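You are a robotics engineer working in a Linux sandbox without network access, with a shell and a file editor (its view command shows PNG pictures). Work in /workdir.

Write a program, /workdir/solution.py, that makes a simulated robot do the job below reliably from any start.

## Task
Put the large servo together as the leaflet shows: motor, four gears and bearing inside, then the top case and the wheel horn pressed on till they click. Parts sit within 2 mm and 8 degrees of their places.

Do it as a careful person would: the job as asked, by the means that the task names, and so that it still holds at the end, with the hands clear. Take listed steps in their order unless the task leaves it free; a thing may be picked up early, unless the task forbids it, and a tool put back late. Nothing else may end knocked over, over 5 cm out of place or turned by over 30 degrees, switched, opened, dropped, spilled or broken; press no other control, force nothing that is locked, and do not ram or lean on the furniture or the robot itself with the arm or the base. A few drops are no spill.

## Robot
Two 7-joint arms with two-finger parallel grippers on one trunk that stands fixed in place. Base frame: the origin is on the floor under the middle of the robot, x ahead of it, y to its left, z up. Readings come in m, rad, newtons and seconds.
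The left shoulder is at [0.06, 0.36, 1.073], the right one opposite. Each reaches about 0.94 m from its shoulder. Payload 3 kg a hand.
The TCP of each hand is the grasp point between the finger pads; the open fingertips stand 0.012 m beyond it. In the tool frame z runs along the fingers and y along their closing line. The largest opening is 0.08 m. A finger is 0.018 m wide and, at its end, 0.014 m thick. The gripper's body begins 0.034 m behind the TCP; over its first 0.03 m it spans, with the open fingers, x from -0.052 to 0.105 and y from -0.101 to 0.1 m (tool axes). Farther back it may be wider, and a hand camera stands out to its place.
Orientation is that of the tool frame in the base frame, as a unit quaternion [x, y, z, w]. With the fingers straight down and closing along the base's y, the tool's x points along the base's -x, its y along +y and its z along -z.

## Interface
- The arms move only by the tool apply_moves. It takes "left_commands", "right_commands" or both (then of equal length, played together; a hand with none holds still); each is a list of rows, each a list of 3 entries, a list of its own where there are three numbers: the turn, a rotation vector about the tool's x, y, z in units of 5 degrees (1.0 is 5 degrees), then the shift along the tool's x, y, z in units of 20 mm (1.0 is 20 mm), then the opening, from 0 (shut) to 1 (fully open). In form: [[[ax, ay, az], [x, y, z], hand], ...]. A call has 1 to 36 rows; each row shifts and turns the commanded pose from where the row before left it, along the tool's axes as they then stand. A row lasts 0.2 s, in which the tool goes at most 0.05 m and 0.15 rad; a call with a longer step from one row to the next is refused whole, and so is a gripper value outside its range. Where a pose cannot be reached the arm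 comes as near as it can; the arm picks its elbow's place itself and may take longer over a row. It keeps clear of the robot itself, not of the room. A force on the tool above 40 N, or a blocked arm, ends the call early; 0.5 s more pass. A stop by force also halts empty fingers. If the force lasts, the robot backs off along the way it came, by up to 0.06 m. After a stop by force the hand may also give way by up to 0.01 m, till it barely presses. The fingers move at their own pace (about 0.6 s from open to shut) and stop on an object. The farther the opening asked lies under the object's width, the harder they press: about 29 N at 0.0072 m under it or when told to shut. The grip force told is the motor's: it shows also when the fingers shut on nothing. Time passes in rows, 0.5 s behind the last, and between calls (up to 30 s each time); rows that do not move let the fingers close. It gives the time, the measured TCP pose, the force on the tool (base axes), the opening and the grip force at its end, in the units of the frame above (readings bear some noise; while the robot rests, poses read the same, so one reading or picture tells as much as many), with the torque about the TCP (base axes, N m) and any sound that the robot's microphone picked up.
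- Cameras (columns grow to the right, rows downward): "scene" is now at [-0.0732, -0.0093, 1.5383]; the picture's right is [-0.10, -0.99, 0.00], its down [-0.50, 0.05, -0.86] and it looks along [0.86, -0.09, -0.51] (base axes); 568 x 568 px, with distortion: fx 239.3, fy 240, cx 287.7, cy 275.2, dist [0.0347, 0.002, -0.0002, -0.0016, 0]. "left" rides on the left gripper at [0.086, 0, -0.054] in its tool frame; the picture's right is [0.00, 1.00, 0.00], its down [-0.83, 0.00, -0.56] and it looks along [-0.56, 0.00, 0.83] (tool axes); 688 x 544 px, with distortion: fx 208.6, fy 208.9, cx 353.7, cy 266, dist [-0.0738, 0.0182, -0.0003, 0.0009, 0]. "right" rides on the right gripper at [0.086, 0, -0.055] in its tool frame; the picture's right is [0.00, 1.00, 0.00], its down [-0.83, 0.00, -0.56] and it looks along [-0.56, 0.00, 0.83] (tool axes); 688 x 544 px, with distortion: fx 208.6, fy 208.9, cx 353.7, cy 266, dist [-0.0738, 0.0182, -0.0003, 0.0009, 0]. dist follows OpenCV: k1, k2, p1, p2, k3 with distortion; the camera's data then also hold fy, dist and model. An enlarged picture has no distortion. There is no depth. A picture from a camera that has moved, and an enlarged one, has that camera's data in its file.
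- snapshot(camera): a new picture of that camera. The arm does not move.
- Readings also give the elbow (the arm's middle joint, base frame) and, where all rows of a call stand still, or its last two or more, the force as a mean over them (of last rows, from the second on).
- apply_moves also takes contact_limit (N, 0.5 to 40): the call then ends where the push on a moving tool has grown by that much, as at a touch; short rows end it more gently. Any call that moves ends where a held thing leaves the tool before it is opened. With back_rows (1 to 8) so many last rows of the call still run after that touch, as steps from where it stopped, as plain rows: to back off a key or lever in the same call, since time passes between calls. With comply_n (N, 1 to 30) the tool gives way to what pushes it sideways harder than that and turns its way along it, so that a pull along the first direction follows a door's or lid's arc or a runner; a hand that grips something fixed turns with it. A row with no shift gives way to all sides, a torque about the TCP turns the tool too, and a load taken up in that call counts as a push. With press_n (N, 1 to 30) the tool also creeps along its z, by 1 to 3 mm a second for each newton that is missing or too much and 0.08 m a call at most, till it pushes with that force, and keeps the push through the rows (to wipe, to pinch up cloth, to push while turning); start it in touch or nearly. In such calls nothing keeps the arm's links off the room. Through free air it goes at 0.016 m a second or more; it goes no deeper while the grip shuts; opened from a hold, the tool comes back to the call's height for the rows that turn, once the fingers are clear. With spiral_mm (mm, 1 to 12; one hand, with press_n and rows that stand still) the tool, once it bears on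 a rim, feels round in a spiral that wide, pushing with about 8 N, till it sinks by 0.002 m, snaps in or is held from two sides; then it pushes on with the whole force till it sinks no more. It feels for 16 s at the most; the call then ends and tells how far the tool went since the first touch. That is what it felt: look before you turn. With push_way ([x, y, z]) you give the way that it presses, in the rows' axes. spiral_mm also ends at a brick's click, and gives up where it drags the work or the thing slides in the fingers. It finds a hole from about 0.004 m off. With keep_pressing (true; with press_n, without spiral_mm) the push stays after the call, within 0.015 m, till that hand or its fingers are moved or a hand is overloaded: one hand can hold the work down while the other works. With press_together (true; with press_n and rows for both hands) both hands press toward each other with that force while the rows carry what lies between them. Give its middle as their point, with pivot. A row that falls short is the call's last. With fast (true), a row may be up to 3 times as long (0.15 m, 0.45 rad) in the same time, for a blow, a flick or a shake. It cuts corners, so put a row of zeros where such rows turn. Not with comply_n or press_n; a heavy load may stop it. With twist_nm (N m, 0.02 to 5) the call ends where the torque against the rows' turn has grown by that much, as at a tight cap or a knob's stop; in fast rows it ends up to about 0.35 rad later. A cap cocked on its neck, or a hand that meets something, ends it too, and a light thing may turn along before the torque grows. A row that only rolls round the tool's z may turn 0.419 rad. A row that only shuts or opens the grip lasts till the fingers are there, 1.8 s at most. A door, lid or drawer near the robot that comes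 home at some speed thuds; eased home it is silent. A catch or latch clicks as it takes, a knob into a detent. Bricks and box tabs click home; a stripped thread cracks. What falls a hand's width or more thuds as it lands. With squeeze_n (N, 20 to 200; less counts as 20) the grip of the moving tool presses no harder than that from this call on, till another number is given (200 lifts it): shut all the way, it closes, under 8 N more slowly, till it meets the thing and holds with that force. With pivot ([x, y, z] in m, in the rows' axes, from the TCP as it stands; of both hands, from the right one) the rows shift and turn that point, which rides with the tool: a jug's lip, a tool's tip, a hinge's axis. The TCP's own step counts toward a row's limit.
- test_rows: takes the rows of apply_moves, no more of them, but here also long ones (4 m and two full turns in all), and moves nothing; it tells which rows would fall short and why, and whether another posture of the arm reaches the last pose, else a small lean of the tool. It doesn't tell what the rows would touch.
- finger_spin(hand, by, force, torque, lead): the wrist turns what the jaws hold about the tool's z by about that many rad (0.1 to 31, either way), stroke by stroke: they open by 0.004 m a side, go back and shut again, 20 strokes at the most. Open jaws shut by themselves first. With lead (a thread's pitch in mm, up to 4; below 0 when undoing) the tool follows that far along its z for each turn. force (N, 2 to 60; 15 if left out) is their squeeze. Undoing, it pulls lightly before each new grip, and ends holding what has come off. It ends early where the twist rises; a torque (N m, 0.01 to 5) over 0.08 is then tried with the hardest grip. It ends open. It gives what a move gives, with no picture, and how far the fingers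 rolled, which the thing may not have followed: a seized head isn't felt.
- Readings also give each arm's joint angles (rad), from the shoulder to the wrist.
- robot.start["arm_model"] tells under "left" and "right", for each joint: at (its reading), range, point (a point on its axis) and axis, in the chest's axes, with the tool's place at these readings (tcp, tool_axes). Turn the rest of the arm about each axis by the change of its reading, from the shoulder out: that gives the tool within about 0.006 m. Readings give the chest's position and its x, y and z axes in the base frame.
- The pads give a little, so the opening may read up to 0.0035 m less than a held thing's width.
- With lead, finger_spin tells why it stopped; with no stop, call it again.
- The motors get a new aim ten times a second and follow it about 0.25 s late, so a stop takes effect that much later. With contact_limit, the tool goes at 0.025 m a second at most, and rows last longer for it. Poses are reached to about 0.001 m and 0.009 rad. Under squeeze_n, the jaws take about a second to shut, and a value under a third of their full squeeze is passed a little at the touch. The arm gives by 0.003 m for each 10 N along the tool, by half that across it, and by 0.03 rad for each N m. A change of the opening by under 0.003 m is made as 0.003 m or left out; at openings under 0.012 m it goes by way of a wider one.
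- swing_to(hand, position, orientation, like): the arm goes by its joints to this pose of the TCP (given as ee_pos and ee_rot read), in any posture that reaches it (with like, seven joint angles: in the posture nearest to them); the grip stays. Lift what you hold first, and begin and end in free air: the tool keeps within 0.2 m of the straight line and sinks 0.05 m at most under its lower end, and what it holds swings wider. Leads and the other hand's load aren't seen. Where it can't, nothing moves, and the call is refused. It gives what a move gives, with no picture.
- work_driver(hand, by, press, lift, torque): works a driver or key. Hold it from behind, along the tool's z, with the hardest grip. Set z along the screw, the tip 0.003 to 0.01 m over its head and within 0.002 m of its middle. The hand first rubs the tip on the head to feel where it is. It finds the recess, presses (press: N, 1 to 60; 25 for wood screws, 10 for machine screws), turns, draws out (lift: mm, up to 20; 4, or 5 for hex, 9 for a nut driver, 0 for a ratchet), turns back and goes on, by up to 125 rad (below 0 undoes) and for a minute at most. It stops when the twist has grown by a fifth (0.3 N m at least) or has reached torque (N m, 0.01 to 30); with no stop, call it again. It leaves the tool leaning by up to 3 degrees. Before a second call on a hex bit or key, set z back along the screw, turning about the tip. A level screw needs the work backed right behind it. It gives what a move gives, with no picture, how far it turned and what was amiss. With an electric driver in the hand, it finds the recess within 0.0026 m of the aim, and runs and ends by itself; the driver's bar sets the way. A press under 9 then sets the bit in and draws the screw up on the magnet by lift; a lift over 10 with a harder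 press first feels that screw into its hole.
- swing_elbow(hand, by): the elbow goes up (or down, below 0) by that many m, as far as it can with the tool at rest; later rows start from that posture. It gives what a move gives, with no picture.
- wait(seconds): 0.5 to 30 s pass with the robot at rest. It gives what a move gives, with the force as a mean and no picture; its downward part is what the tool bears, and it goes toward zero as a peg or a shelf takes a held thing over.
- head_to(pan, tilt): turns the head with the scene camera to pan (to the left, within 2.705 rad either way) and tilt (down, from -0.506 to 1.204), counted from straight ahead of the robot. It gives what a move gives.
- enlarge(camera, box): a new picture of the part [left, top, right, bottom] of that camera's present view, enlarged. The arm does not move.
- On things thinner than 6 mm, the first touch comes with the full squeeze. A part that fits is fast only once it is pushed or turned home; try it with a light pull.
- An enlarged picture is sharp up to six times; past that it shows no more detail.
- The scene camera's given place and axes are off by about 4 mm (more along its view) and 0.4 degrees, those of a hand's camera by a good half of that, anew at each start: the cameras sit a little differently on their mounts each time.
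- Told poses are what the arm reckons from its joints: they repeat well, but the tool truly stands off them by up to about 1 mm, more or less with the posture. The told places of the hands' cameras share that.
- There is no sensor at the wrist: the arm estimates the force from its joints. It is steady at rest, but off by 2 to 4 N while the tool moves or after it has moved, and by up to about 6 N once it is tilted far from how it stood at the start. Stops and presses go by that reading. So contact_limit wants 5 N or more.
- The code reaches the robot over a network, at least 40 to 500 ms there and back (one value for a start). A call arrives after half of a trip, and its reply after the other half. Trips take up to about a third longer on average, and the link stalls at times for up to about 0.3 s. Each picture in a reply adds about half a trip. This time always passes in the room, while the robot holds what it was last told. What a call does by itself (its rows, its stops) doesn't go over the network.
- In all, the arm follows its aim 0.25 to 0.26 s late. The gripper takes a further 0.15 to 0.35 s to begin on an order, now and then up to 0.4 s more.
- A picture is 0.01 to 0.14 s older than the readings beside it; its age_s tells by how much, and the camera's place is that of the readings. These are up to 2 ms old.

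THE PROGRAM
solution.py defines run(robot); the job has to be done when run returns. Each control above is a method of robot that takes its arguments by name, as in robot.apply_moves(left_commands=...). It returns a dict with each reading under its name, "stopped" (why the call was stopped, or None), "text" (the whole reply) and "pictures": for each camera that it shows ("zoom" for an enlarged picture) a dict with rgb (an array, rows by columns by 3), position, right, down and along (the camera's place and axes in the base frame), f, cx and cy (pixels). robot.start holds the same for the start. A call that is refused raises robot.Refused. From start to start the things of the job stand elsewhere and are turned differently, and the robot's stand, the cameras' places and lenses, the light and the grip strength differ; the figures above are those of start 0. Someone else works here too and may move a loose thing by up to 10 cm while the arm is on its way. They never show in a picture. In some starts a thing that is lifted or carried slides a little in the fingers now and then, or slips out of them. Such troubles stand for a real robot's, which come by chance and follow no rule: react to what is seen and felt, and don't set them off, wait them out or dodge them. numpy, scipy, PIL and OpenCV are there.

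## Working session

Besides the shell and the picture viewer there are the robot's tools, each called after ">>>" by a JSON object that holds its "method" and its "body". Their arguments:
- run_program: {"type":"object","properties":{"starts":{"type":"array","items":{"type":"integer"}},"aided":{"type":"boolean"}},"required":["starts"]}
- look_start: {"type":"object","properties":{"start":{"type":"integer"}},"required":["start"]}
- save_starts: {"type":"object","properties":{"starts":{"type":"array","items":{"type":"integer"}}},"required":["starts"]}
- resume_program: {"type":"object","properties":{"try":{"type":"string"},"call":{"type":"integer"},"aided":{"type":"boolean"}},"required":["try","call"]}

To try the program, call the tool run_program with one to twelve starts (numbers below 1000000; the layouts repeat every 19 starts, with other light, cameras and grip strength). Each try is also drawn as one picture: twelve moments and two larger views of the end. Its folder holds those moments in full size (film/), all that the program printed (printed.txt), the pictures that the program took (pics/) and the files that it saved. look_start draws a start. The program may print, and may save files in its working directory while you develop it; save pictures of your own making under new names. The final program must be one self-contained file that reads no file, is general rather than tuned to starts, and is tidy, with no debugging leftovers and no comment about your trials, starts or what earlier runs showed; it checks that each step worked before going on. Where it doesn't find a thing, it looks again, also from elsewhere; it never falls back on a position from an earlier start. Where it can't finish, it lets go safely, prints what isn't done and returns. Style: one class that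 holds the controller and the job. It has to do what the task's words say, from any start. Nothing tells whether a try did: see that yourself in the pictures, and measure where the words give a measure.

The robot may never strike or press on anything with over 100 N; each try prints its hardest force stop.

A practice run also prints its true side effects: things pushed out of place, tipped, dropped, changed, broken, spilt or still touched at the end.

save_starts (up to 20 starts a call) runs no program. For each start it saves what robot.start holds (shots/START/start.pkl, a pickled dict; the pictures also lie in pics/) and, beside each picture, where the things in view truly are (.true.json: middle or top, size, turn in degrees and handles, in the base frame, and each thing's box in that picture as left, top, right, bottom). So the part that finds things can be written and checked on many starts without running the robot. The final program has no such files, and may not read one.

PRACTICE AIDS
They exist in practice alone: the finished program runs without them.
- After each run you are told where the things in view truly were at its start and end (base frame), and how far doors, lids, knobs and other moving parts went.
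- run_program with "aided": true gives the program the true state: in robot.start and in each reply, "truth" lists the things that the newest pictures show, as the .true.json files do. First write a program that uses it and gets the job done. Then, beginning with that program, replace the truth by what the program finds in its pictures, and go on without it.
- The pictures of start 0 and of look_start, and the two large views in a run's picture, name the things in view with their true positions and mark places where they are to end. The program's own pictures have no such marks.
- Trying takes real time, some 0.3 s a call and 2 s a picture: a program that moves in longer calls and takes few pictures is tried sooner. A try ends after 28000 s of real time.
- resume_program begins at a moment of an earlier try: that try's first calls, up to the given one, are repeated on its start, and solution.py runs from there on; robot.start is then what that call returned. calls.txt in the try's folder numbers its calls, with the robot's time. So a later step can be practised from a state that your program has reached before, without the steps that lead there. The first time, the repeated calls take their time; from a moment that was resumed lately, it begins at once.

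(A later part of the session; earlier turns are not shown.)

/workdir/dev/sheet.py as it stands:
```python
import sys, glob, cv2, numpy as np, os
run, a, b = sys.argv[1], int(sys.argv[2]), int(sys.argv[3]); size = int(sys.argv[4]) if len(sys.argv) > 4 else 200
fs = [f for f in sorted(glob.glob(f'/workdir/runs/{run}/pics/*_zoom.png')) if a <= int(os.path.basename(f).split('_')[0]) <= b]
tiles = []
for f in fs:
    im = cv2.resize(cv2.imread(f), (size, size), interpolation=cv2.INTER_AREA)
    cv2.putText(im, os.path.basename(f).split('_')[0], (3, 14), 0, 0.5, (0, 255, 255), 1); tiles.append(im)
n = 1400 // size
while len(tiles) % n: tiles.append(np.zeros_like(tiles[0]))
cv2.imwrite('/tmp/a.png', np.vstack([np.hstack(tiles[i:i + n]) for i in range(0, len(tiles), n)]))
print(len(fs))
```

View /tmp/b.png

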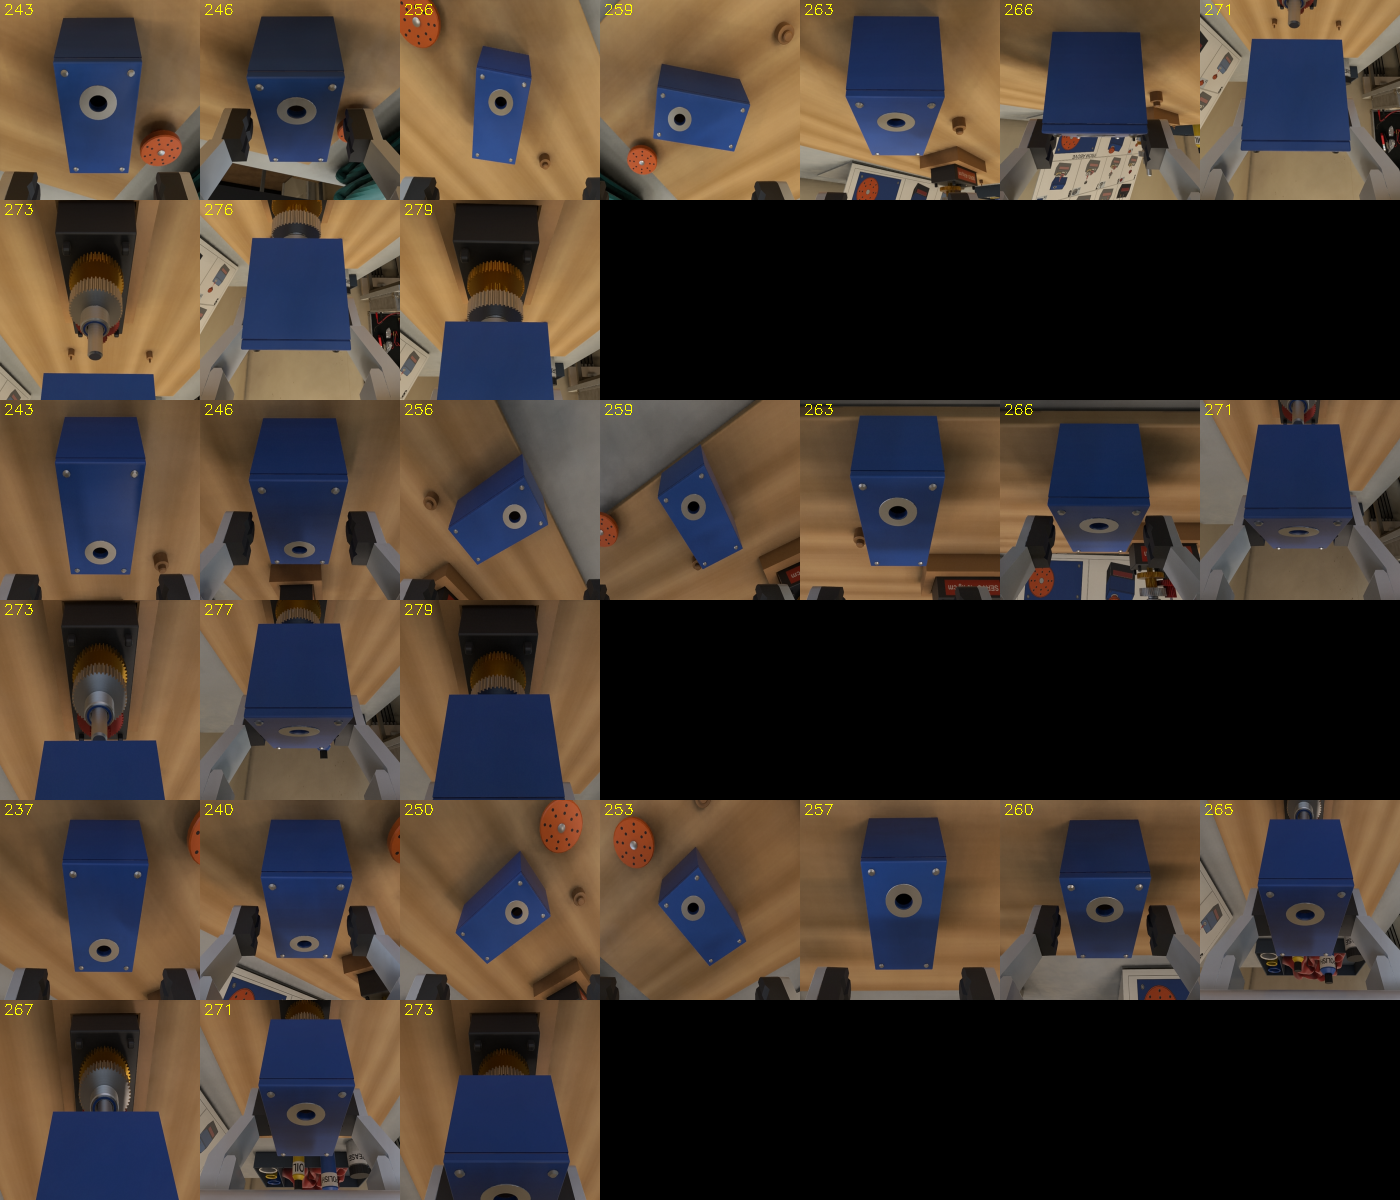

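```bash
cd /workdir; sed -n 420,830p dev/final.py
```

```text
    """Tries a thing in each of the turns, resting at the support's height give or take the slack, at those of
    the places (x, y) that have its key paint near. Gives the (merit, pose) pairs of the best few."""
    middles = np.c_[places, np.full(len(places), support + what.size / 2)]
    middles = middles[np.all([in_picture(view, middles + edge) for edge in ring(what.size, 0)[::4]], 0)]
    middles = middles[~hidden(middles, view.eye, view.screens, 2.0)]
    apart = cv2.distanceTransform(np.uint8(view.paints[PAINTS.index(what.key)] < 0.6), cv2.DIST_L2, 3)
    columns, rows = project(view, middles).astype(int).T
    middles = middles[apart[rows, columns] * ((middles - view.eye) @ view.axes[2]) / view.focal < what.key_reach]
    cells, guesses = np.unique(middles // (20 + what.size), axis=0, return_inverse=True)[1].ravel(), []
    for cell, turn in itertools.product(np.unique(cells), turns):
        poses = np.tile(turn, ((cells == cell).sum(), 1, 1))
        poses[:, :2, 3] = (middles[cells == cell] - place(turn, what.middle))[:, :2]
        poses[:, 2, 3] = support - place(turn, what.lines[:, 0])[:, 2].min()
        seen = seen_of(view, what, frame(poses[:, :3, 3].mean(0)) @ turn)
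        marks = [1, 0.6] @ likeness(view, seen, poses, 0.6 + 0.02 * what.size)
        guesses.append((marks.max() * seen.share ** 0.25, poses[marks.argmax()]))
    guesses.sort(key=lambda guess: -guess[0])
    tumbled = any(turn[2, 2] < 0.99 for turn in turns)
    finds = []
    for _, pose in guesses[:3 + len(turns) // 10]:
        depth = np.r_[slack * unit(pose[:3, 3] - view.eye), 0, 0, 0]
        doubts = np.vstack([freedoms((1.5, 1.5, 0), turn_doubts(what, 10 * tumbled)), depth])
        pose = settle(view, what, pose, doubts, (0.8, 0.4, 0.2))
        finds.append((open_merit(view, what, pose), pose))
    return finds


def clutter(view, points):
    """For each of the points, how strongly the view shows corners there that no known solid accounts for."""
    corners = sum(cv2.cornerMinEigenVal(channel, 15) for channel in cv2.split(view.blurs[1.0]))
    marks = np.sqrt(np.maximum(sample(corners, project(view, points)[:, None])[:, 0], 0))
    return marks * in_picture(view, points) * ~hidden(points, view.eye, view.screens, 9.0)


def cross_check(views, what, pose):
    """Settles a find of the first view in the second and then in the first again, each time free to slide along
    the other's line of sight. Gives the (merit, pose) that both views agree on, favouring upright poses."""
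    quality, doubts = 1.0, freedoms((0.6, 0.6, 0.6), turn_doubts(what, 2 * (tilt_of(pose) > 0.1)))
    for other, view in (views, views[::-1]):
        depth = np.r_[5 * unit(place(pose, what.middle) - other.eye), 0, 0, 0]
        pose = settle(view, what, pose, np.vstack([doubts, depth]), (0.5, 0.2))
        quality *= np.sqrt(max(0, open_merit(view, what, pose)))
    return quality * (1 - 0.04 * (tilt_of(pose) > 0.1) - 0.1 * (tilt_of(pose) / 180) ** 2), pose


def recognise(views, what, hunches, tilts, supports, places, steadiness):
    """The best (merit, pose) of a thing that a pair of views shows: near one of the poses given as hunches, upright
    at one of the places, or else tipped by one of the tilts. steadiness tells how believable a pose is."""
    finds = [cross_check(views, what, pose) for pose in hunches]
    for some, pair in itertools.product(((0,), tilts), (views, views[::-1])):
        if len(some) and best_of(finds)[0] < 1.3 * CERTAIN:
            turns = turns_of(what, some)
            guesses = [guess for support in supports for guess in search(pair[0], what, turns, support, 6, places)]
            guesses.sort(key=lambda guess: -guess[0])
            checked = [cross_check(pair, what, pose) for mark, pose in guesses[:3 + len(some)] if mark > PLAUSIBLE]
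            finds += [(quality * steadiness(pose), pose) for quality, pose in checked]
    return best_of(finds)


# ---------------------------------------------------------------- the hand

REST_PITCHES = (-32, 62)
HAND_BODY = block((24, 101), -80, -35)


def tool_frame(stance):
    """A stance is (x, y, z, yaw, pitch) of the tool; a negative pitch lowers the camera's side."""
    return frame(stance[:3], stance[3], 180 + stance[4])


def raised(stance, by):
    return stance + [0, 0, by, 0, 0]


def at_height(stance, height):
    return raised(stance, height - stance[2])


def hand_solids(opening):
    """Pads, fingers, body and camera of a hand in the tool frame."""
    half = opening / 2
    fingers = [solid for side in (1, -1) for solid in (block((9, 7), -6, 12, at=(0, side * (half + 7))),
                                                       block((10, 9.5), -36, -6, at=(0, side * (half + 17.5))))]
    return fingers + [HAND_BODY, block((14, 35), -75, -36, at=(-38, 0)), block((17, 20), -70, -43, at=(85, 0))]


def hull_points(solids):
    """Points along the solids' rims and sides, dense enough for collision checks."""
    points = []
    for solid in solids:
        step = 4 + (solid.half + solid.radius).max() / 6
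        for height in np.linspace(solid.low, solid.high, int((solid.high - solid.low) / (2 * step)) + 2):
            points.append(strokes(rim(solid, height), step)[:, 0])
        points.append(solid.at + np.outer([solid.low, solid.high], UP))
    return np.vstack(points)


def hand_gap(stance, hand, solids):
    """How near the hand, given by its hull points, comes to the solids; their tops may also poke into its body."""
    tool = tool_frame(stance)
    points = place(tool, hand)
    points = points[points[:, 2] < points[:, 2].min() + 95]
    tops = [place(pose, solid.at + solid.high * UP) for pose, solid in solids]
    gaps = [solid_distance(points, *solid).min() for solid in solids]
    return min(solid_distance(tops, tool, HAND_BODY).min() - 1.5, *gaps)


def grasp_yaws(what, pose):
    """The tool's yaws at which the jaws close square on a part."""
    level = not 10 < tilt_of(pose) < 170
    ways = [] if level else [pose[:, 2]]
    if what.period == 360 and abs(pose[2, 0]) < 0.2:
        ways = [np.cross(pose[:3, 0], UP)]
    if not ways:
        return np.arange(-230.0, 231, 10)
    return np.degrees(np.arctan2(ways[0][1], ways[0][0])) + np.arange(-360, 361, 180)


def grasp_stance(what, pose, yaw, lean):
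    """The stance that takes a part at its grip, the tool leaning by that much against the part's axis."""
    ahead, _, up = pose[:3, 2] @ frame(yaw=yaw)[:3, :3]
    tilt, sine, cosine = np.degrees(np.arctan2(ahead, up)), np.sin(np.radians(lean)), np.cos(np.radians(lean))
    grip = place(frame(pose[:3, 3], yaw, tilt), (3 * sine, 0, what.tip + 12 * cosine + 9 * abs(sine)))
    return np.r_[grip, yaw, lean + tilt]


def standing_stance(what, hold, target, yaw, pitches=(-90, 90)):
    """The stance near that yaw which stands a part, held at hold in the tool frame, on the target, as nearly
    upright as the range of pitches allows."""
    stance = np.r_[0, 0, 0, yaw, np.clip(np.degrees(np.arctan2(hold[0, 2], -hold[2, 2])), *pitches)]
    if what.period and tilt_of(tool_frame(stance) @ hold) < 10:
        stance[3] += wrap(yaw_of(target) - yaw_of(tool_frame(stance) @ hold), what.period)
    stance[:3] = target[:3, 3] - place(tool_frame(stance), hold[:3, 3])
    return stance


class ServoBuilder:
    """Moves the two arms, keeps track of where things are, and fits the parts one after the other."""

    def __init__(self, robot):
        self.robot = robot
        self.reading = robot.start
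        self.clicked = False
        chest = np.array(robot.start["chest position"])
        self.shoulder = {arm: 1000 * (chest + robot.start["arm_model"][arm]["point"][0]) for arm in ARMS}
        self.start_tool = {arm: self.tool(arm) for arm in ARMS}
        self.aim = dict(self.start_tool)
        self.stance = {arm: self.measured_stance(arm) for arm in ARMS}
        self.opening = {arm: 80.0 for arm in ARMS}
        self.camera_error = {arm: np.zeros(3) for arm in ARMS}
        self.wood = {}
        self.case = None
        self.case_lost = False
        self.pedestals = []
        self.loose = {}
        self.last_seen = {}
        self.missed_at = {}
        self.failed_picks = []
        self.held = None
        self.fitted = []

    # ------------------------------------------------------------ moving

    def note(self, reply):
        self.reading = reply
        self.clicked |= any(line.startswith("heard") and "snap" in line for line in reply["text"].splitlines())

    def tool(self, arm):
        pose = frame(1000 * np.array(self.reading[arm + "_ee_pos"]))
        pose[:3, :3] = Rotation.from_quat(self.reading[arm + "_ee_rot"]).as_matrix()
        return pose

    def azimuth(self, arm, point):
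        return np.degrees(np.arctan2(point[1] - self.shoulder[arm][1], point[0] - self.shoulder[arm][0]))

    def measured_stance(self, arm):
        pose = self.tool(arm)
        wound = self.azimuth(arm, pose[:3, 3]) + SIDE[arm] * np.degrees(self.reading[arm + "_joint angles"][6])
        yaw = np.degrees(np.arctan2(-pose[0, 1], pose[1, 1]))
        return np.r_[pose[:3, 3], wound + wrap(yaw - wound), np.degrees(np.arcsin(pose[2, 0]))]

    def take_bearings(self, arm):
        """Takes the measured pose for the commanded one, which a stop or a press has changed."""
        self.stance[arm], self.aim[arm] = self.measured_stance(arm), self.tool(arm)

    def move(self, arm, *stances, step=35.0, rest=0, **options):
        """Goes through the stances in straight lines, then rests for some rows. False if it was stopped.
        The robot takes shifts to a tenth of a mm, so each row makes up for what the row before left out."""
        rows, pose, last, hand = [], self.aim[arm], self.stance[arm], self.opening[arm] / 80
        for goal in stances:
            count = int(max(np.linalg.norm(goal[:3] - last[:3]) / step, np.linalg.norm(goal[3:] - last[3:]) / 7)) + 1
            for stance in np.linspace(last, goal, count + 1)[1:]:
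                change = np.linalg.inv(pose) @ tool_frame(stance)
                change[:3, 3] = change[:3, 3].round(1)
                turn = Rotation.from_matrix(change[:3, :3]).as_rotvec(degrees=True)
                rows.append([(turn / 5).tolist(), (change[:3, 3] / 20).tolist(), hand])
                pose = pose @ change
            last = goal
        rows += [[[0, 0, 0], [0, 0, 0], hand]] * rest
        for first in range(0, len(rows), 36):
            self.note(self.robot.apply_moves(**{arm + "_commands": rows[first:first + 36]}, **options))
            if self.reading["stopped"] or "out of reach" in self.reading["text"]:
                self.take_bearings(arm)
                return False
        self.stance[arm], self.aim[arm] = last.copy(), pose
        return True

    def grip(self, arm, opening):
        self.opening[arm] = float(np.clip(opening, 0, 80))
        self.move(arm, rest=3)

    def jaws(self, arm):
        return 1000 * self.reading[arm + "_opening"]

    def rise(self, arm, by):
        return self.move(arm, raised(self.stance[arm], by), step=10)

    def travel(self, arm, goal):
        """Goes up, across at a height that clears everything on the table, and down to the goal."""
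        clear = WORK_AREA[2] + 105
        here = self.stance[arm]
        return self.move(arm, raised(here, max(0, clear - here[2])), raised(goal, max(0, clear - goal[2])), goal)

    def park(self, arm):
        goal = np.r_[self.shoulder[arm] + [420, 40 * SIDE[arm], -30], 0, 0]
        if np.linalg.norm(self.stance[arm] - goal) > 10:
            self.travel(arm, goal)

    def make_way_for(self, arm):
        self.park(ARMS[arm == "left"])

    # ------------------------------------------------------------ what stands where

    def seat(self, name):
        return self.case @ frame((0, *PARTS[name].seat))

    def part_solids(self, without=()):
        poses = {**self.loose, **{name: self.seat(name) for name in self.fitted}}
        if self.held:
            poses[self.held.name] = self.tool(self.held.arm) @ self.held.pose
        return [(pose, solid) for name, pose in poses.items() if name not in without for solid in PARTS[name].solids]

    def obstacles(self, without):
        if self.case is None:
            return []
        fixed = [(self.case, solid) for solid in [NEST, block((21, 38), BOARD_Z, -1.5)] + LOWER_CASE.solids[1:]]
        pedestals = [(self.case @ frame(at), solid) for at in self.pedestals for solid in PEDESTAL]
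        return fixed + pedestals + self.part_solids([without])

    # ------------------------------------------------------------ looking

    def picture(self, arm, point, radius):
        """An enlarged picture of what lies within the radius round a point."""
        self.note(self.robot.wait(seconds=0.5))
        self.aim[arm] = frame(0.3 * (self.tool(arm) - self.aim[arm])[:3, 3]) @ self.aim[arm]
        lens, start = self.robot.start["pictures"][arm], self.start_tool[arm]
        offset = place(start, local(self.tool(arm), point)) - 1000 * np.array(lens["position"])
        x, y, z = np.array([lens[key] for key in ("right", "down", "along")]) @ offset
        bent = 1 + lens["dist"][0] * min((x * x + y * y) / z ** 2, 2)
        half = np.clip(lens["f"] * radius / z, 45, 250)
        size = np.array(lens["rgb"].shape[1::-1])
        centre = np.clip([lens["cx"], lens["cy"]] + lens["f"] * bent * np.array([x, y]) / z, half, size - half)
        box = [int(edge) for edge in (*(centre - half), *(centre + half))]
        return self.robot.enlarge(camera=arm, box=box)["pictures"]["zoom"]

    def look(self, arm, point, radius):
        picture = self.picture(arm, point, radius)
        tool = self.tool(arm)
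        fingers = [(tool, solid) for solid in hand_solids(self.jaws(arm))[:5]]
        return make_view(picture, tool[:3, :3] @ self.camera_error[arm], self.wood[arm], fingers)

    def overlook(self, arm, point, height, turn=0):
        """Brings the empty hand over a point, or as near to that as the arm reaches."""
        self.make_way_for(arm)
        way = (point - self.shoulder[arm])[:2]
        spot = self.shoulder[arm][:2] + unit(way) * min(np.linalg.norm(way) - 20, 740)
        self.opening[arm] = 80.0
        self.travel(arm, np.r_[spot, point[2] + height, self.azimuth(arm, point) / 2 + turn, 0])

    def calibrate(self, arm):
        """Learns the colour of the board in a hand's camera, and from the finger pads where that camera truly sits."""
        board = self.picture(arm, WORK_AREA + [0, 100 * SIDE[arm], -25], 110)
        self.wood[arm] = np.median(tones_of(board["rgb"]), (0, 1))
        best = 0.0
        for opening in (40, 25, 60):
            self.grip(arm, opening)
            view = make_view(self.picture(arm, self.tool(arm)[:3, 3], opening / 2 + 14), 0, self.wood[arm], [])
            model, tool = pads(self.jaws(arm)), self.tool(arm)
            pose = settle(view, model, tool, freedoms((3, 3, 3)), (1.0, 0.4, 0.15))
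            if merit(view, model, pose) > best:
                best, self.camera_error[arm] = merit(view, model, pose), -local(tool, pose[:3, 3])
            if best > 1.2:
                break
        self.grip(arm, 80)

    def case_model(self):
        return PARTS["top case"] if "top case" in self.fitted else LOWER_CASE

    def sight_case(self, arm, screens=()):
        """Measures anew where the case stands. False if it does not show near its last place. The case can stick
        askew in its nest; it is then taken as upright under the tips of its pins, for the next push to level it."""
        def doubts(spread):
            tilt = 2 * (spread > 1)
            return freedoms((spread, spread, max(1, spread / 2)), (tilt, tilt, spread / 2), self.case)

        what, tips = self.case_model(), 22 * UP
        view = self.look(arm, place(self.case, what.middle), 52)
        parts = self.part_solids(without=[] if what is LOWER_CASE else ["top case"])
        pose = locate(behind(view, [(self.case, NEST), *screens, *parts]), what, self.case, doubts, (1, 4, 8))
        self.case_lost = pose is None
        if not self.case_lost:
            height = pose[2, 3] if tilt_of(pose) < 2 else self.case[2, 3]
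            self.case = frame([*place(pose, tips)[:2], height], yaw_of(pose))
        return not self.case_lost

    def sight_loose(self, arm, name):
        """Measures anew where a loose part stands. False if it is no longer there. It is trusted to be there if it
        is hidden, or if it was missed at this place before and a search has found it here again."""
        what, pose = PARTS[name], self.loose[name]
        middle, turns = place(pose, what.middle), turn_doubts(what, 3 * (tilt_of(pose) > 0.1))
        view = behind(self.look(arm, middle, 1.3 * what.size + 10), self.obstacles(name))
        if seen_of(view, what, pose).share < 0.4:
            return True
        found = locate(view, what, pose, lambda spread: freedoms((spread, spread, 1.5), turns), (1, 2.5, 4))
        if found is not None:
            self.loose[name] = found
        elif np.linalg.norm(self.missed_at.get(name, np.inf) - middle) > 4:
            self.missed_at[name] = middle
            self.lose_sight_of(name, pose)
        return name in self.loose

    def sight_held(self):
        """Measures how the part sits between the fingers. Gives the view, or None if the part is not made out."""
        def doubts(spread):
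            return np.vstack([freedoms((spread, 0.4, spread), (1, 2 * spread, 0), tool), spin])

        arm, what = self.held.arm, PARTS[self.held.name]
        view = self.look(arm, place(self.tool(arm) @ self.held.pose, what.middle), 1.2 * what.size + 12)
        tool, spin = self.tool(arm), freedoms((0, 0, 0), turn_doubts(what, 0, spin=2))
        pose = locate(view, what, tool @ self.held.pose, doubts, (0.7, 1.5, 3, 7))
        if pose is None:
            return None
        self.held.pose = np.linalg.inv(tool) @ pose
        return view

    def sight_seated(self, arm, name):
        """How high over its seat a released part sits, or None if it is not there."""
        what, hides_the_case = PARTS[name], name == "top case"
        if not hides_the_case:
            self.sight_case(arm, [(self.seat(name), solid) for solid in what.solids])
        seat, play = self.seat(name), 1.0 if hides_the_case else 0.3
        view = behind(self.look(arm, place(seat, what.middle), 1.3 * what.size + 10), self.obstacles(name))
        turns = turn_doubts(what, 0, spin=2)
        pose = locate(view, what, seat, lambda spread: freedoms((play, play, spread), turns), (1, 3, 6))
        if pose is None or level_gap(pose[:3, 3], seat[:3, 3]) > 1.5 + play:
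            return None
        return pose[2, 3] - seat[2, 3]

    def view_from_above(self, point, height, radius, turn=0):
        arm = ARMS[int(point[1] < 0)]
        self.overlook(arm, point, height, turn)
        return self.look(arm, point, radius)

    def seek_case(self):
        what = self.case_model()
        for along in (-1, 150, -150):
            view = self.view_from_above(WORK_AREA + [0, along, 0], 170, 150)
            places = grid(what, frame(WORK_AREA), (170, 300))
            support = WORK_AREA[2] + 5 + what.solids[0].low
            quality, pose = best_of(search(view, what, turns_of(what), support, 4, places))
            if quality > PLAUSIBLE:
                known, self.case = self.case, pose
                self.overlook("right", pose[:3, 3], 100)
                if self.sight_case("right"):
                    return
                self.case = known
        raise RuntimeError("the case was not found")

    def survey(self):
        """Calibrates both cameras, finds the lower case, and then the parts on the board round it."""
        views = []
        for arm in ARMS:
            self.overlook(arm, WORK_AREA + [-40, 130 * SIDE[arm], 0], 200)
            self.calibrate(arm)
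            views += [self.look(arm, WORK_AREA + [x, y * SIDE[arm], -20], 135) for x in (50, -85) for y in (65, 235)]
        self.seek_case()
        for name in ("top case", "alloy gear", "horn", "brass gear", "output gear", "nylon gear", "motor", "bearing"):
            what = PARTS[name]
            places = grid(what, self.case @ frame(BOARD.at), BOARD.half + 12)
            support = self.case[2, 3] + BOARD_Z + PEDESTAL_HEIGHT * what.on_peg
            finds = [find for view in views
                     for find in search(behind(view, self.obstacles(name)), what, turns_of(what), support, 0.7, places)]
            if not self.accept(name, [best_of(finds)]):
                self.accept(name, self.closer_looks(name, leads_of(what, finds), (), []))
        for name in PARTS:
            if (name in self.loose or self.seek(name)) and PARTS[name].on_peg:
                self.pedestals.append(np.r_[local(self.case, self.loose[name][:3, 3])[:2], BOARD_Z + PEDESTAL_HEIGHT])

    def inspect(self, name, point, tilts):
        """Looks from two sides at what lies round a point. Gives the (merit, pose) of the part's best match there."""
        what, seat, board = PARTS[name], self.seat(name), self.case[2, 3] + BOARD_Z
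        by_the_case = abs(local(self.case, point)[:2]).max() < 70
        supports = board + np.array((3, 18, 36, 52) if by_the_case else (3, TABLE_Z - BOARD_Z))
        point, radius = np.r_[point[:2], supports.mean() + 12], 1.3 * what.size + 35 + 10 * by_the_case
        views = [behind(self.view_from_above(point, board + 110 - point[2], radius, turn), self.obstacles(name))
                 for turn in (45, -45)]
        hunches = [seat @ frame(z * UP) for z in range(0, what.entry, 4) if level_gap(point, seat[:3, 3]) < 35]
        places = grid(what, frame(point), (35, 35))
        return recognise(views, what, hunches, tilts, supports, places, lambda pose: self.steadiness(name, pose))

    def steadiness(self, name, pose):
```

```bash
cd /workdir; sed -n 830,1230p dev/final.py
```

```text
    def steadiness(self, name, pose):
        """1 if a part can rest in a pose; less if it would float, sink into something or topple, and behind the
        board, where the leaflet's drawings are."""
        what = PARTS[name]
        if local(self.case, place(pose, what.middle))[0] > BOARD_BACK:
            return 0.5
        if tilt_of(pose) < 12:
            return 1.0
        points = place(pose, np.vstack([rim(solid, z) for solid in what.solids for z in (solid.low, solid.high)]))
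        solids = self.obstacles(name) + [(self.case, BOARD), (self.case, TABLE)]
        gaps = np.min([solid_distance(points, *solid) for solid in solids], 0)
        base = cv2.convexHull(np.float32(points[gaps < gaps.min() + 3.5, :2]))
        overhang = -cv2.pointPolygonTest(base, tuple(place(pose, what.middle)[:2].tolist()), True)
        return max(0.5, 1 - 0.08 * max(0, abs(gaps.min()) - 3) - 0.08 * max(0, overhang - 3))

    def closer_looks(self, name, leads, tilts, done):
        """Inspects the best few of the (merit, point) leads that do not lie at places already done."""
        for _ in range(3):
            quality, point = best_of(lead for lead in leads if all(level_gap(lead[1], other) > 25 for other in done))
            if quality < PLAUSIBLE:
                return
            done.append(point)
            yield self.inspect(name, point, tilts)

    def sweep(self, name):
        """Looks for a part where it last was, then round there, then all over the board and the table beside it.
        Worth a closer look is what resembles the part standing, and whatever else is not accounted for."""
        what, board, done = PARTS[name], self.case[2, 3] + BOARD_Z, []
        tilts = np.linspace(0, what.tips_over, what.tips_over // 18 + 1)[1:]
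        last = [self.last_seen.pop(name)] if name in self.last_seen else []
        yield from self.closer_looks(name, [(CERTAIN, point) for point in last], tilts, done)
        for centre in last + [place(self.case, (x, y, 0)) for y in (0, 170, -170, 320, -320) for x in (-90, 40)]:
            centre = np.r_[centre[:2], board + 4]
            view = behind(self.view_from_above(centre, 170, 150), self.obstacles(name))
            places = grid(what, frame(centre), (130, 150))
            places = places[places[:, 0] < self.case[0, 3] + BOARD_BACK]
            points = np.c_[places, np.full(len(places), centre[2])]
            on_board = solid_distance(points, self.case, BOARD, any_height=True) < -6
            leads = list(zip(0.35 + (1 + on_board) * clutter(view, points), points))
            leads += leads_of(what, search(view, what, turns_of(what), board + 2, 4, places))
            yield from self.closer_looks(name, leads, tilts, done)
            if level_gap(centre, self.case[:3, 3]) < 100:
                in_the_case = [(CERTAIN, place(self.case, (0, y, 0))) for y in (-22, 22)]
                yield from self.closer_looks(name, in_the_case, tilts, done)
            yield 0.0, None

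    def accept(self, name, finds, at_last=CERTAIN):
        """Takes the best find so far as the part's pose, as soon as it is good enough. The bar sinks with each look,
        and to at_last when there are no more."""
        best = (0.0, None)
        for count, find in enumerate(finds):
            best = best_of([best, find])
            if best[0] > max(LIKELY, CERTAIN - 0.05 * count):
                at_last = 0.0
                break
        if best[0] > at_last:
            self.loose[name] = best[1]
        return name in self.loose

    def seek(self, name):
        return self.accept(name, self.sweep(name), at_last=1.3 * PLAUSIBLE)

    def lose_sight_of(self, name, pose):
        self.loose.pop(name, None)
        self.last_seen[name] = place(pose, PARTS[name].middle)

    # ------------------------------------------------------------ planning

    def stretch(self, arm, stance):
        """The distance from shoulder to wrist at a stance."""
        reach = stance[:3] - self.shoulder[arm]
        along = reach @ tool_frame(stance)[:3, 2]
        return np.hypot(np.sqrt(reach @ reach - along ** 2) - 88, along - 207)

    def floor_gap(self, points):
        return min(solid_distance(points, self.case, solid).min() for solid in (BOARD, TABLE))

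    def stance_cost(self, arm, stance, hand, solids):
        """Infinite out of reach or where the hand touches something; high near to that, or where a pick failed."""
        twist = SIDE[arm] * (stance[3] - self.azimuth(arm, stance))
        stretch = max(self.stretch(arm, stance), self.stretch(arm, raised(stance, 60)))
        if stretch > 712 or not -195 < twist < 100:
            return np.inf
        points, gap = place(tool_frame(stance), hand), hand_gap(stance, hand, solids)
        if gap < 1.5 or self.floor_gap(points) < 1:
            return np.inf
        overhang = abs(local(self.case, points)[:, 1]).max() - BOARD.half[1] - 10
        failures = sum(np.linalg.norm(stance - failed) < 6 for failed in self.failed_picks)
        awkwardness = 0.5 * max(0, stretch - 690) + 2 * max(0, 6 - gap) + 0.08 * max(0, overhang) + 0.02 * abs(twist)
        return awkwardness + 10 * failures

    def off_the_floor(self, stance, points):
        """The stance, lifted where those points of the tool frame would touch the board or the table."""
        return raised(stance, max(0, 1.2 - self.floor_gap(place(tool_frame(stance), points))))

    def plan(self, name, source, target, let_go=0.0):
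        """The cheapest way to take a part at the source and stand it on the target; None if there is none."""
        what, solids, best = PARTS[name], self.obstacles(name), None
        opened, loosened = (hull_points(hand_solids(what.width + gap)) for gap in (16, 6))
        for lean, arm in itertools.product((-8, -14, -20, -27, -34, -42, 20, 28, 36, 44), ARMS):
            lean_cost = 0.2 * abs(lean) + 5 * (lean > 0)
            if best and lean_cost > best.cost:
                continue
            grasps = [grasp_stance(what, source, yaw, lean) for yaw in grasp_yaws(what, source)]
            picks = [self.off_the_floor(grasp, opened[opened[:, 2] > -7]) for grasp in grasps]
            pick_costs = np.array([self.stance_cost(arm, pick, opened, solids) if pick[2] < grasp[2] + 4 else np.inf
                                   for grasp, pick in zip(grasps, picks)])
            for index in np.argsort(pick_costs)[:3 if what.period else 1]:
                pick = picks[index]
                hold = np.linalg.inv(tool_frame(pick)) @ source
                if np.isinf(pick_costs[index]) or (what.period == 360 and abs(hold[1, 0]) < 0.98):
                    break
                for yaw in pick[3] + np.arange(-360, 361, what.period or 10):
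                    put = standing_stance(what, hold, target, yaw)
                    cost = self.stance_cost(arm, raised(put, let_go), loosened, solids) + 0.01 * abs(put[3] - pick[3])
                    cost += lean_cost + pick_costs[index]
                    if cost < (best.cost if best else np.inf):
                        best = Record(cost=cost, arm=arm, pick=pick, put=put, opening=what.width + 16,
                                      jaws=(what.width - 4, what.width + 2))
        return best

    def free_spots(self, name, near):
        """Places on the board with room for a part and the fingers, the handiest first."""
        spots = place(self.case, [(x, y, BOARD_Z) for x in range(-130, 61, 30) for y in range(-240, 241, 40)])
        room = np.min([solid_distance(spots, pose, solid, any_height=True) for pose, solid in self.obstacles(name)], 0)
        spots = spots[room > PARTS[name].size + 27]
        case = self.case[:3, 3]
        return sorted(spots, key=lambda spot: np.linalg.norm(spot - near) + np.linalg.norm(spot - case) + spot[0])

    def plan_regrasp(self, name):
        """A move to a spot on the board from which the part is easy to fit."""
        what, source = PARTS[name], self.loose[name]
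        for spot in self.free_spots(name, source[:3, 3])[:12]:
            for yaw in (-45, 0, -90) if what.period == 360 else (0,):
                target = frame(spot, yaw_of(self.case) + yaw)
                plan = self.plan(name, source, target)
                onward = plan and self.plan(name, target, self.seat(name), what.let_go)
                if onward and onward.cost < 18:
                    return plan
        return None

    def plan_rescue(self, name):
        """A grip round the widest place of a tumbled or hemmed-in part. The best is one that lets the hand turn it
        upright; else any will do that gets it out into the open."""
        what, source, solids, best = PARTS[name], self.loose[name], self.obstacles(name), None
        widest, hull = max(what.solids, key=lambda solid: solid.radius), place(source, hull_points(what.solids))
        centre = place(source, (0, 0, (widest.low + widest.high) / 2))
        centre[2] = max(centre[2] + 4, hull[:, 2].max() - 18)
        square = grasp_yaws(what, source)
        for yaw in np.r_[square, -230:231:20]:
            across = local(frame(centre, yaw), hull)[:, 1]
            width, opening = np.ptp(across), min(80, np.ptp(across) + 9)
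            opened, skew = hull_points(hand_solids(opening)), abs(square - yaw).min()
            for pitch, (shift, lift) in itertools.product((-27, -18, -8, 20, 36), ((0, 0), (5, 0), (-5, 0), (0, 4))):
                grip = place(frame(centre, yaw), (shift, across.min() + width / 2, lift))
                pick = self.off_the_floor(np.r_[grip, yaw, pitch], opened[opened[:, 2] > -7])
                hold = np.linalg.inv(tool_frame(pick)) @ source
                askew = tilt_of(tool_frame(standing_stance(what, hold, source, yaw, REST_PITCHES)) @ hold)
                cost = 0.6 * askew + 0.05 * abs(pitch) + abs(shift) + lift + 60 * (skew > 1) + 0.3 * skew
                for arm in ARMS if cost < (best.cost if best else np.inf) and width < 72 else ():
                    total = cost + self.stance_cost(arm, pick, opened, solids)
                    if total < (best.cost if best else np.inf):
                        best = Record(cost=total, arm=arm, pick=pick, jaws=(2, width + 2), opening=opening)
        return best

    def plan_rest(self, near):
        """A stance that rests the part in hand on a free spot of the board, as upright as the hand can turn it."""
        arm, name, hold, what = self.held.arm, self.held.name, self.held.pose, PARTS[self.held.name]
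        hand, solids = hull_points(hand_solids(self.held.jaws + 8)), self.obstacles(name)
        points, here, options = np.vstack([hand, place(hold, hull_points(what.solids))]), self.stance[arm], []
        for rank, spot in enumerate(self.free_spots(name, near)[:15]):
            for turn in range(-120, 121, 30):
                target = frame(spot, yaw_of(self.tool(arm) @ hold) + turn)
                stance = self.off_the_floor(standing_stance(what, hold, target, here[3] + turn, REST_PITCHES), points)
                options.append((-self.stance_cost(arm, stance, hand, solids) - 0.3 * rank - 0.02 * abs(turn), stance))
        return best_of(options)[1]

    def carry_path(self, goal):
        """Stances from here to over the goal, rising as soon as something on the way asks for it. Parts that stand
        free are given a wide berth, since they may have been moved."""
        here, what = self.stance[self.held.arm], PARTS[self.held.name]
        points = np.vstack([hull_points(hand_solids(self.held.jaws)), place(self.held.pose, hull_points(what.solids))])
        steps = max(level_gap(goal, here) / 12, np.linalg.norm(goal[3:] - here[3:]) / 5)
        path = np.linspace(here, goal, int(steps) + 2)
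        path[:, 2] = here[2]
        solids = [(pose, solid, 12) for pose, solid in self.obstacles(self.held.name)]
        solids += [(pose, solid, STRAY_REACH)
                   for name, pose in self.loose.items() if not PARTS[name].on_peg for solid in PARTS[name].solids]
        needs = []
        for stance in path:
            world = place(tool_frame(stance), points)
            floor = np.full(len(world), self.case[2, 3] + BOARD_Z)
            for pose, solid, margin in solids:
                near = solid_distance(world, pose, solid, any_height=True) < margin
                floor[near] = np.maximum(floor[near], place(pose, rim(solid, solid.high))[:, 2].max())
            needs.append((floor + CARRY_GAP - world[:, 2]).max())
        needs = np.maximum.accumulate([0] + needs + needs[-1:])
        path[:, 2] += needs[2:]
        path[-1, 2] = max(path[-1, 2], goal[2])
        return path

    # ------------------------------------------------------------ handling

    def pick(self, name, plan):
        """Takes a loose part. False if it was not where and how the plan had it."""
        arm, what, planned = plan.arm, PARTS[name], self.loose[name]
        self.make_way_for(arm)
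        self.opening[arm] = plan.opening
        if not self.travel(arm, raised(plan.pick, 45)):
            return False
        for height in (10, 0):
            if not self.sight_loose(arm, name):
                return False
            pose = self.loose[name]
            shift = place(pose, what.middle) - place(planned, what.middle)
            turn = wrap(grasp_yaws(what, pose)[0] - grasp_yaws(what, planned)[0], 180)
            if np.linalg.norm(shift) > 6 or abs(turn) > 10:
                return False
            stance = plan.pick + [*shift, turn, 0]
            self.move(arm, raised(stance, height), step=8, contact_limit=8)
            if self.tool(arm)[2, 3] > stance[2] + height + 2.5:
                for other in [other for other in self.loose if other == name or not PARTS[other].on_peg]:
                    self.lose_sight_of(other, self.loose[other])
                return False
        hold = np.linalg.inv(self.tool(arm)) @ pose
        self.grip(arm, 0)
        if not plan.jaws[0] < self.jaws(arm) < plan.jaws[1]:
            self.grip(arm, plan.opening)
            self.lose_sight_of(name, pose)
            return False
        self.held = Record(arm=arm, name=name, pose=hold, jaws=self.jaws(arm))
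        del self.loose[name]
        return True

    def move_load(self, *stances, **options):
        """Moves with the part in hand. False if it is no longer between the fingers."""
        arm = self.held.arm
        self.move(arm, *stances, **options)
        if "left the tool" in str(self.reading["stopped"]) or self.jaws(arm) < self.held.jaws - 3:
            self.release()
            self.note(self.robot.wait(seconds=1.5))
        return self.held is not None

    def release(self):
        held, self.held = self.held, None
        self.lose_sight_of(held.name, self.tool(held.arm) @ held.pose)
        self.grip(held.arm, held.jaws + 7.5)
        self.rise(held.arm, 50)

    def set_down(self, goal):
        """Carries the part in hand to a stance that rests it on the board, and lets it go there."""
        if self.move_load(*self.carry_path(goal), step=20):
            if self.move_load(raised(goal, -2.5), step=4, contact_limit=8):
                self.release()

    def put_aside(self):
        self.set_down(self.plan_rest(self.tool(self.held.arm)[:3, 3]))

    def line_up(self):
        """Measures the held part and the case. Gives the stance that seats the part, or None if no safe one does."""
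        arm, name, what = self.held.arm, self.held.name, PARTS[self.held.name]
        view = self.sight_held()
        if view is None or not self.sight_case(arm):
            return None
        target = self.seat(name)
        target[:2, 3] += SIGHT_BIAS * unit(self.tool(arm)[:2, 0])
        if name in ("bearing", "horn"):
            view = behind(view, self.part_solids(["output gear"]))
            tip = self.seat("output gear") @ frame(20 * UP)
            tip = settle(view, SHAFT_TIP, tip, freedoms((0.4, 0.4, 0)), (0.25, 0.12))
            if merit(view, SHAFT_TIP, tip) > 0.6:
                target[:2, 3] = tip[:2, 3]
        goal = standing_stance(what, self.held.pose, target, self.stance[arm][3])
        hand, lowest = hull_points(hand_solids(what.width)), raised(goal, what.let_go)
        gap = min(hand_gap(lowest, hand, self.obstacles(name)), self.floor_gap(place(tool_frame(lowest), hand)))
        return goal if gap > -0.5 else None

    def slide_in(self, goal):
        """Lowers the held part to its seat; True once it is there. A rim that stops the part also draws it toward
        the way in, so it goes on from where it stopped. If it stays caught, it is lifted off again."""
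        arm, what = self.held.arm, PARTS[self.held.name]
        bottom = goal[2] + what.let_go
        for _ in range(3):
            if not self.move_load(at_height(self.stance[arm], bottom - 2), step=3, contact_limit=9):
                return False
            if self.tool(arm)[2, 3] < bottom + 3:
                return True
        self.move_load(at_height(self.stance[arm], goal[2] + what.entry + 8), step=5)
        return False

    def press(self, arm):
        """Pushes down, a little harder each time, till a click is heard; then takes the load off again."""
        for _ in range(8):
            if self.clicked or not self.move(arm, raised(self.stance[arm], -2.5), rest=1):
                break
        self.move(arm, self.measured_stance(arm))

    def press_with_fingertips(self, arm, name):
        what, stance = PARTS[name], self.stance[arm].copy()
        self.grip(arm, 0)
        corner = tool_frame(stance)[:3, :3] @ (-9 * np.sign(stance[4]), 0, 12)
        top = (0, 4 * (name == "top case"), max(solid.high for solid in what.solids))
        stance[:3] = place(self.seat(name), top) - corner
        self.move(arm, raised(stance, 15), step=10)
        self.move(arm, raised(stance, -2), step=3, contact_limit=8)
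        self.press(arm)
        self.opening[arm] = what.width + 6
        self.rise(arm, 45)

    def insert(self, goal):
        """Carries the held part over its seat and puts it in; where it will not go in, tries again a little aside.
        Ends with the hand empty."""
        what = PARTS[self.held.name]
        goal = self.line_up() if self.move_load(*self.carry_path(goal), step=20) else None
        for aside in ((0, 0), (0, 0), (1.2, 0), (-1.2, 0), (0, 1), (0, -1), (2.4, 0), (-2.4, 0)):
            hovers = goal is not None and self.move_load(raised(goal, what.entry + 8), step=5, contact_limit=8)
            goal = self.line_up() if hovers else None
            if goal is None:
                break
            goal[:3] = place(frame(goal[:3], goal[3]), (*aside, 0))
            if self.move_load(raised(goal, what.entry + 3), contact_limit=8) and self.slide_in(goal):
                if what.clicks:
                    self.press(self.held.arm)
                self.release()
            if not self.held:
                break
        if self.held:
            self.put_aside()

    def is_home(self, arm, name):
        """Whether a part that was let go at its seat sits right. One that should click and has not is pressed again."""
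        what = PARTS[name]
        if what.clicks and self.clicked:
            return True
        height = self.sight_seated(arm, name)
        if height is not None and what.clicks and height < 4:
            self.press_with_fingertips(arm, name)
            height = 0.0 if self.clicked else self.sight_seated(arm, name)
        return height is not None and -1.9 < height < (0.7 if what.clicks else 1.9)

    def near_seat(self, name, middle, height):
        offset = middle - place(self.seat(name), PARTS[name].middle)
        return np.linalg.norm(offset[:2]) < 6 and offset[2] < height

    def attempt(self, name):
        """Takes the part and either fits it, or moves it to where that is easier. True once it is fitted."""
        what, source = PARTS[name], self.loose[name]
        if self.near_seat(name, place(source, what.middle), 5):
            self.overlook("right", self.case[:3, 3], 90)
            if self.is_home("right", name):
                return True
        plan = direct = self.plan(name, source, self.seat(name), what.let_go)
        if plan is None or plan.cost > 25:
            plan = self.plan_regrasp(name) or plan or self.plan_rescue(name)
        if plan is None:
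            self.lose_sight_of(name, source)
        elif not self.pick(name, plan):
            self.failed_picks.append(plan.pick)
            self.rise(plan.arm, 50)
        elif plan is direct:
            self.clicked = False
            self.insert(plan.put)
            return self.near_seat(name, self.last_seen[name], 60) and self.is_home(plan.arm, name)
        elif hasattr(plan, "put"):
            self.set_down(plan.put)
        else:
            self.put_aside()
        return False

    def fit(self, name):
        self.clicked = False
        for _ in range(16):
            for other in [other for other in self.last_seen if other != name]:
                self.seek(other)
            if name not in self.loose and not self.seek(name):
                raise RuntimeError(f"the {name} was not found")
            if self.attempt(name):
                self.last_seen.pop(name, None)
                self.loose.pop(name, None)
                return self.fitted.append(name)
            if self.case_lost:
                self.seek_case()
        raise RuntimeError(f"the {name} could not be put into its place")

    def build(self):
        try:
            self.survey()
            for name in PARTS:
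                self.fit(name)
            print("The servo is assembled.")
        except (RuntimeError, self.robot.Refused) as trouble:
            print(f"Stopped: {trouble}. Not fitted: {', '.join(name for name in PARTS if name not in self.fitted)}.")
            if self.held:
                self.put_aside()
        for arm in ARMS:
            self.park(arm)


def run(robot):
    ServoBuilder(robot).build()
```

```bash
cd /workdir/dev; python sheet.py 034_start109 66 126 200; cp /tmp/a.png /tmp/s1.png;  python sheet.py 035_start117 155 202 200; cp /tmp/a.png /tmp/s2.png; python sheet.py 035_start115 196 280 200; cp /tmp/a.png /tmp/s3.png; python -c "
import cv2, numpy as np
cv2.imwrite('/tmp/b.png', np.vstack([cv2.imread(f'/tmp/s{k}.png') for k in (1,2)]))"; sed -n '65,72p' ../runs/034_start109/calls.txt; sed -n '136,143p' ../runs/035_start117/calls.txt
```

```text
14
12
21
65 152.0 s apply_moves
66 153.6 s apply_moves
67 157.3 s apply_moves
68 158.9 s apply_moves
69 160.7 s apply_moves
70 162.9 s wait
71 167.3 s apply_moves
72 171.1 s apply_moves
136 239.4 s apply_moves
137 241.1 s apply_moves
138 244.6 s apply_moves
139 246.4 s apply_moves
140 248.2 s apply_moves
141 250.4 s wait
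142 255.2 s apply_moves
143 256.4 s wait
```

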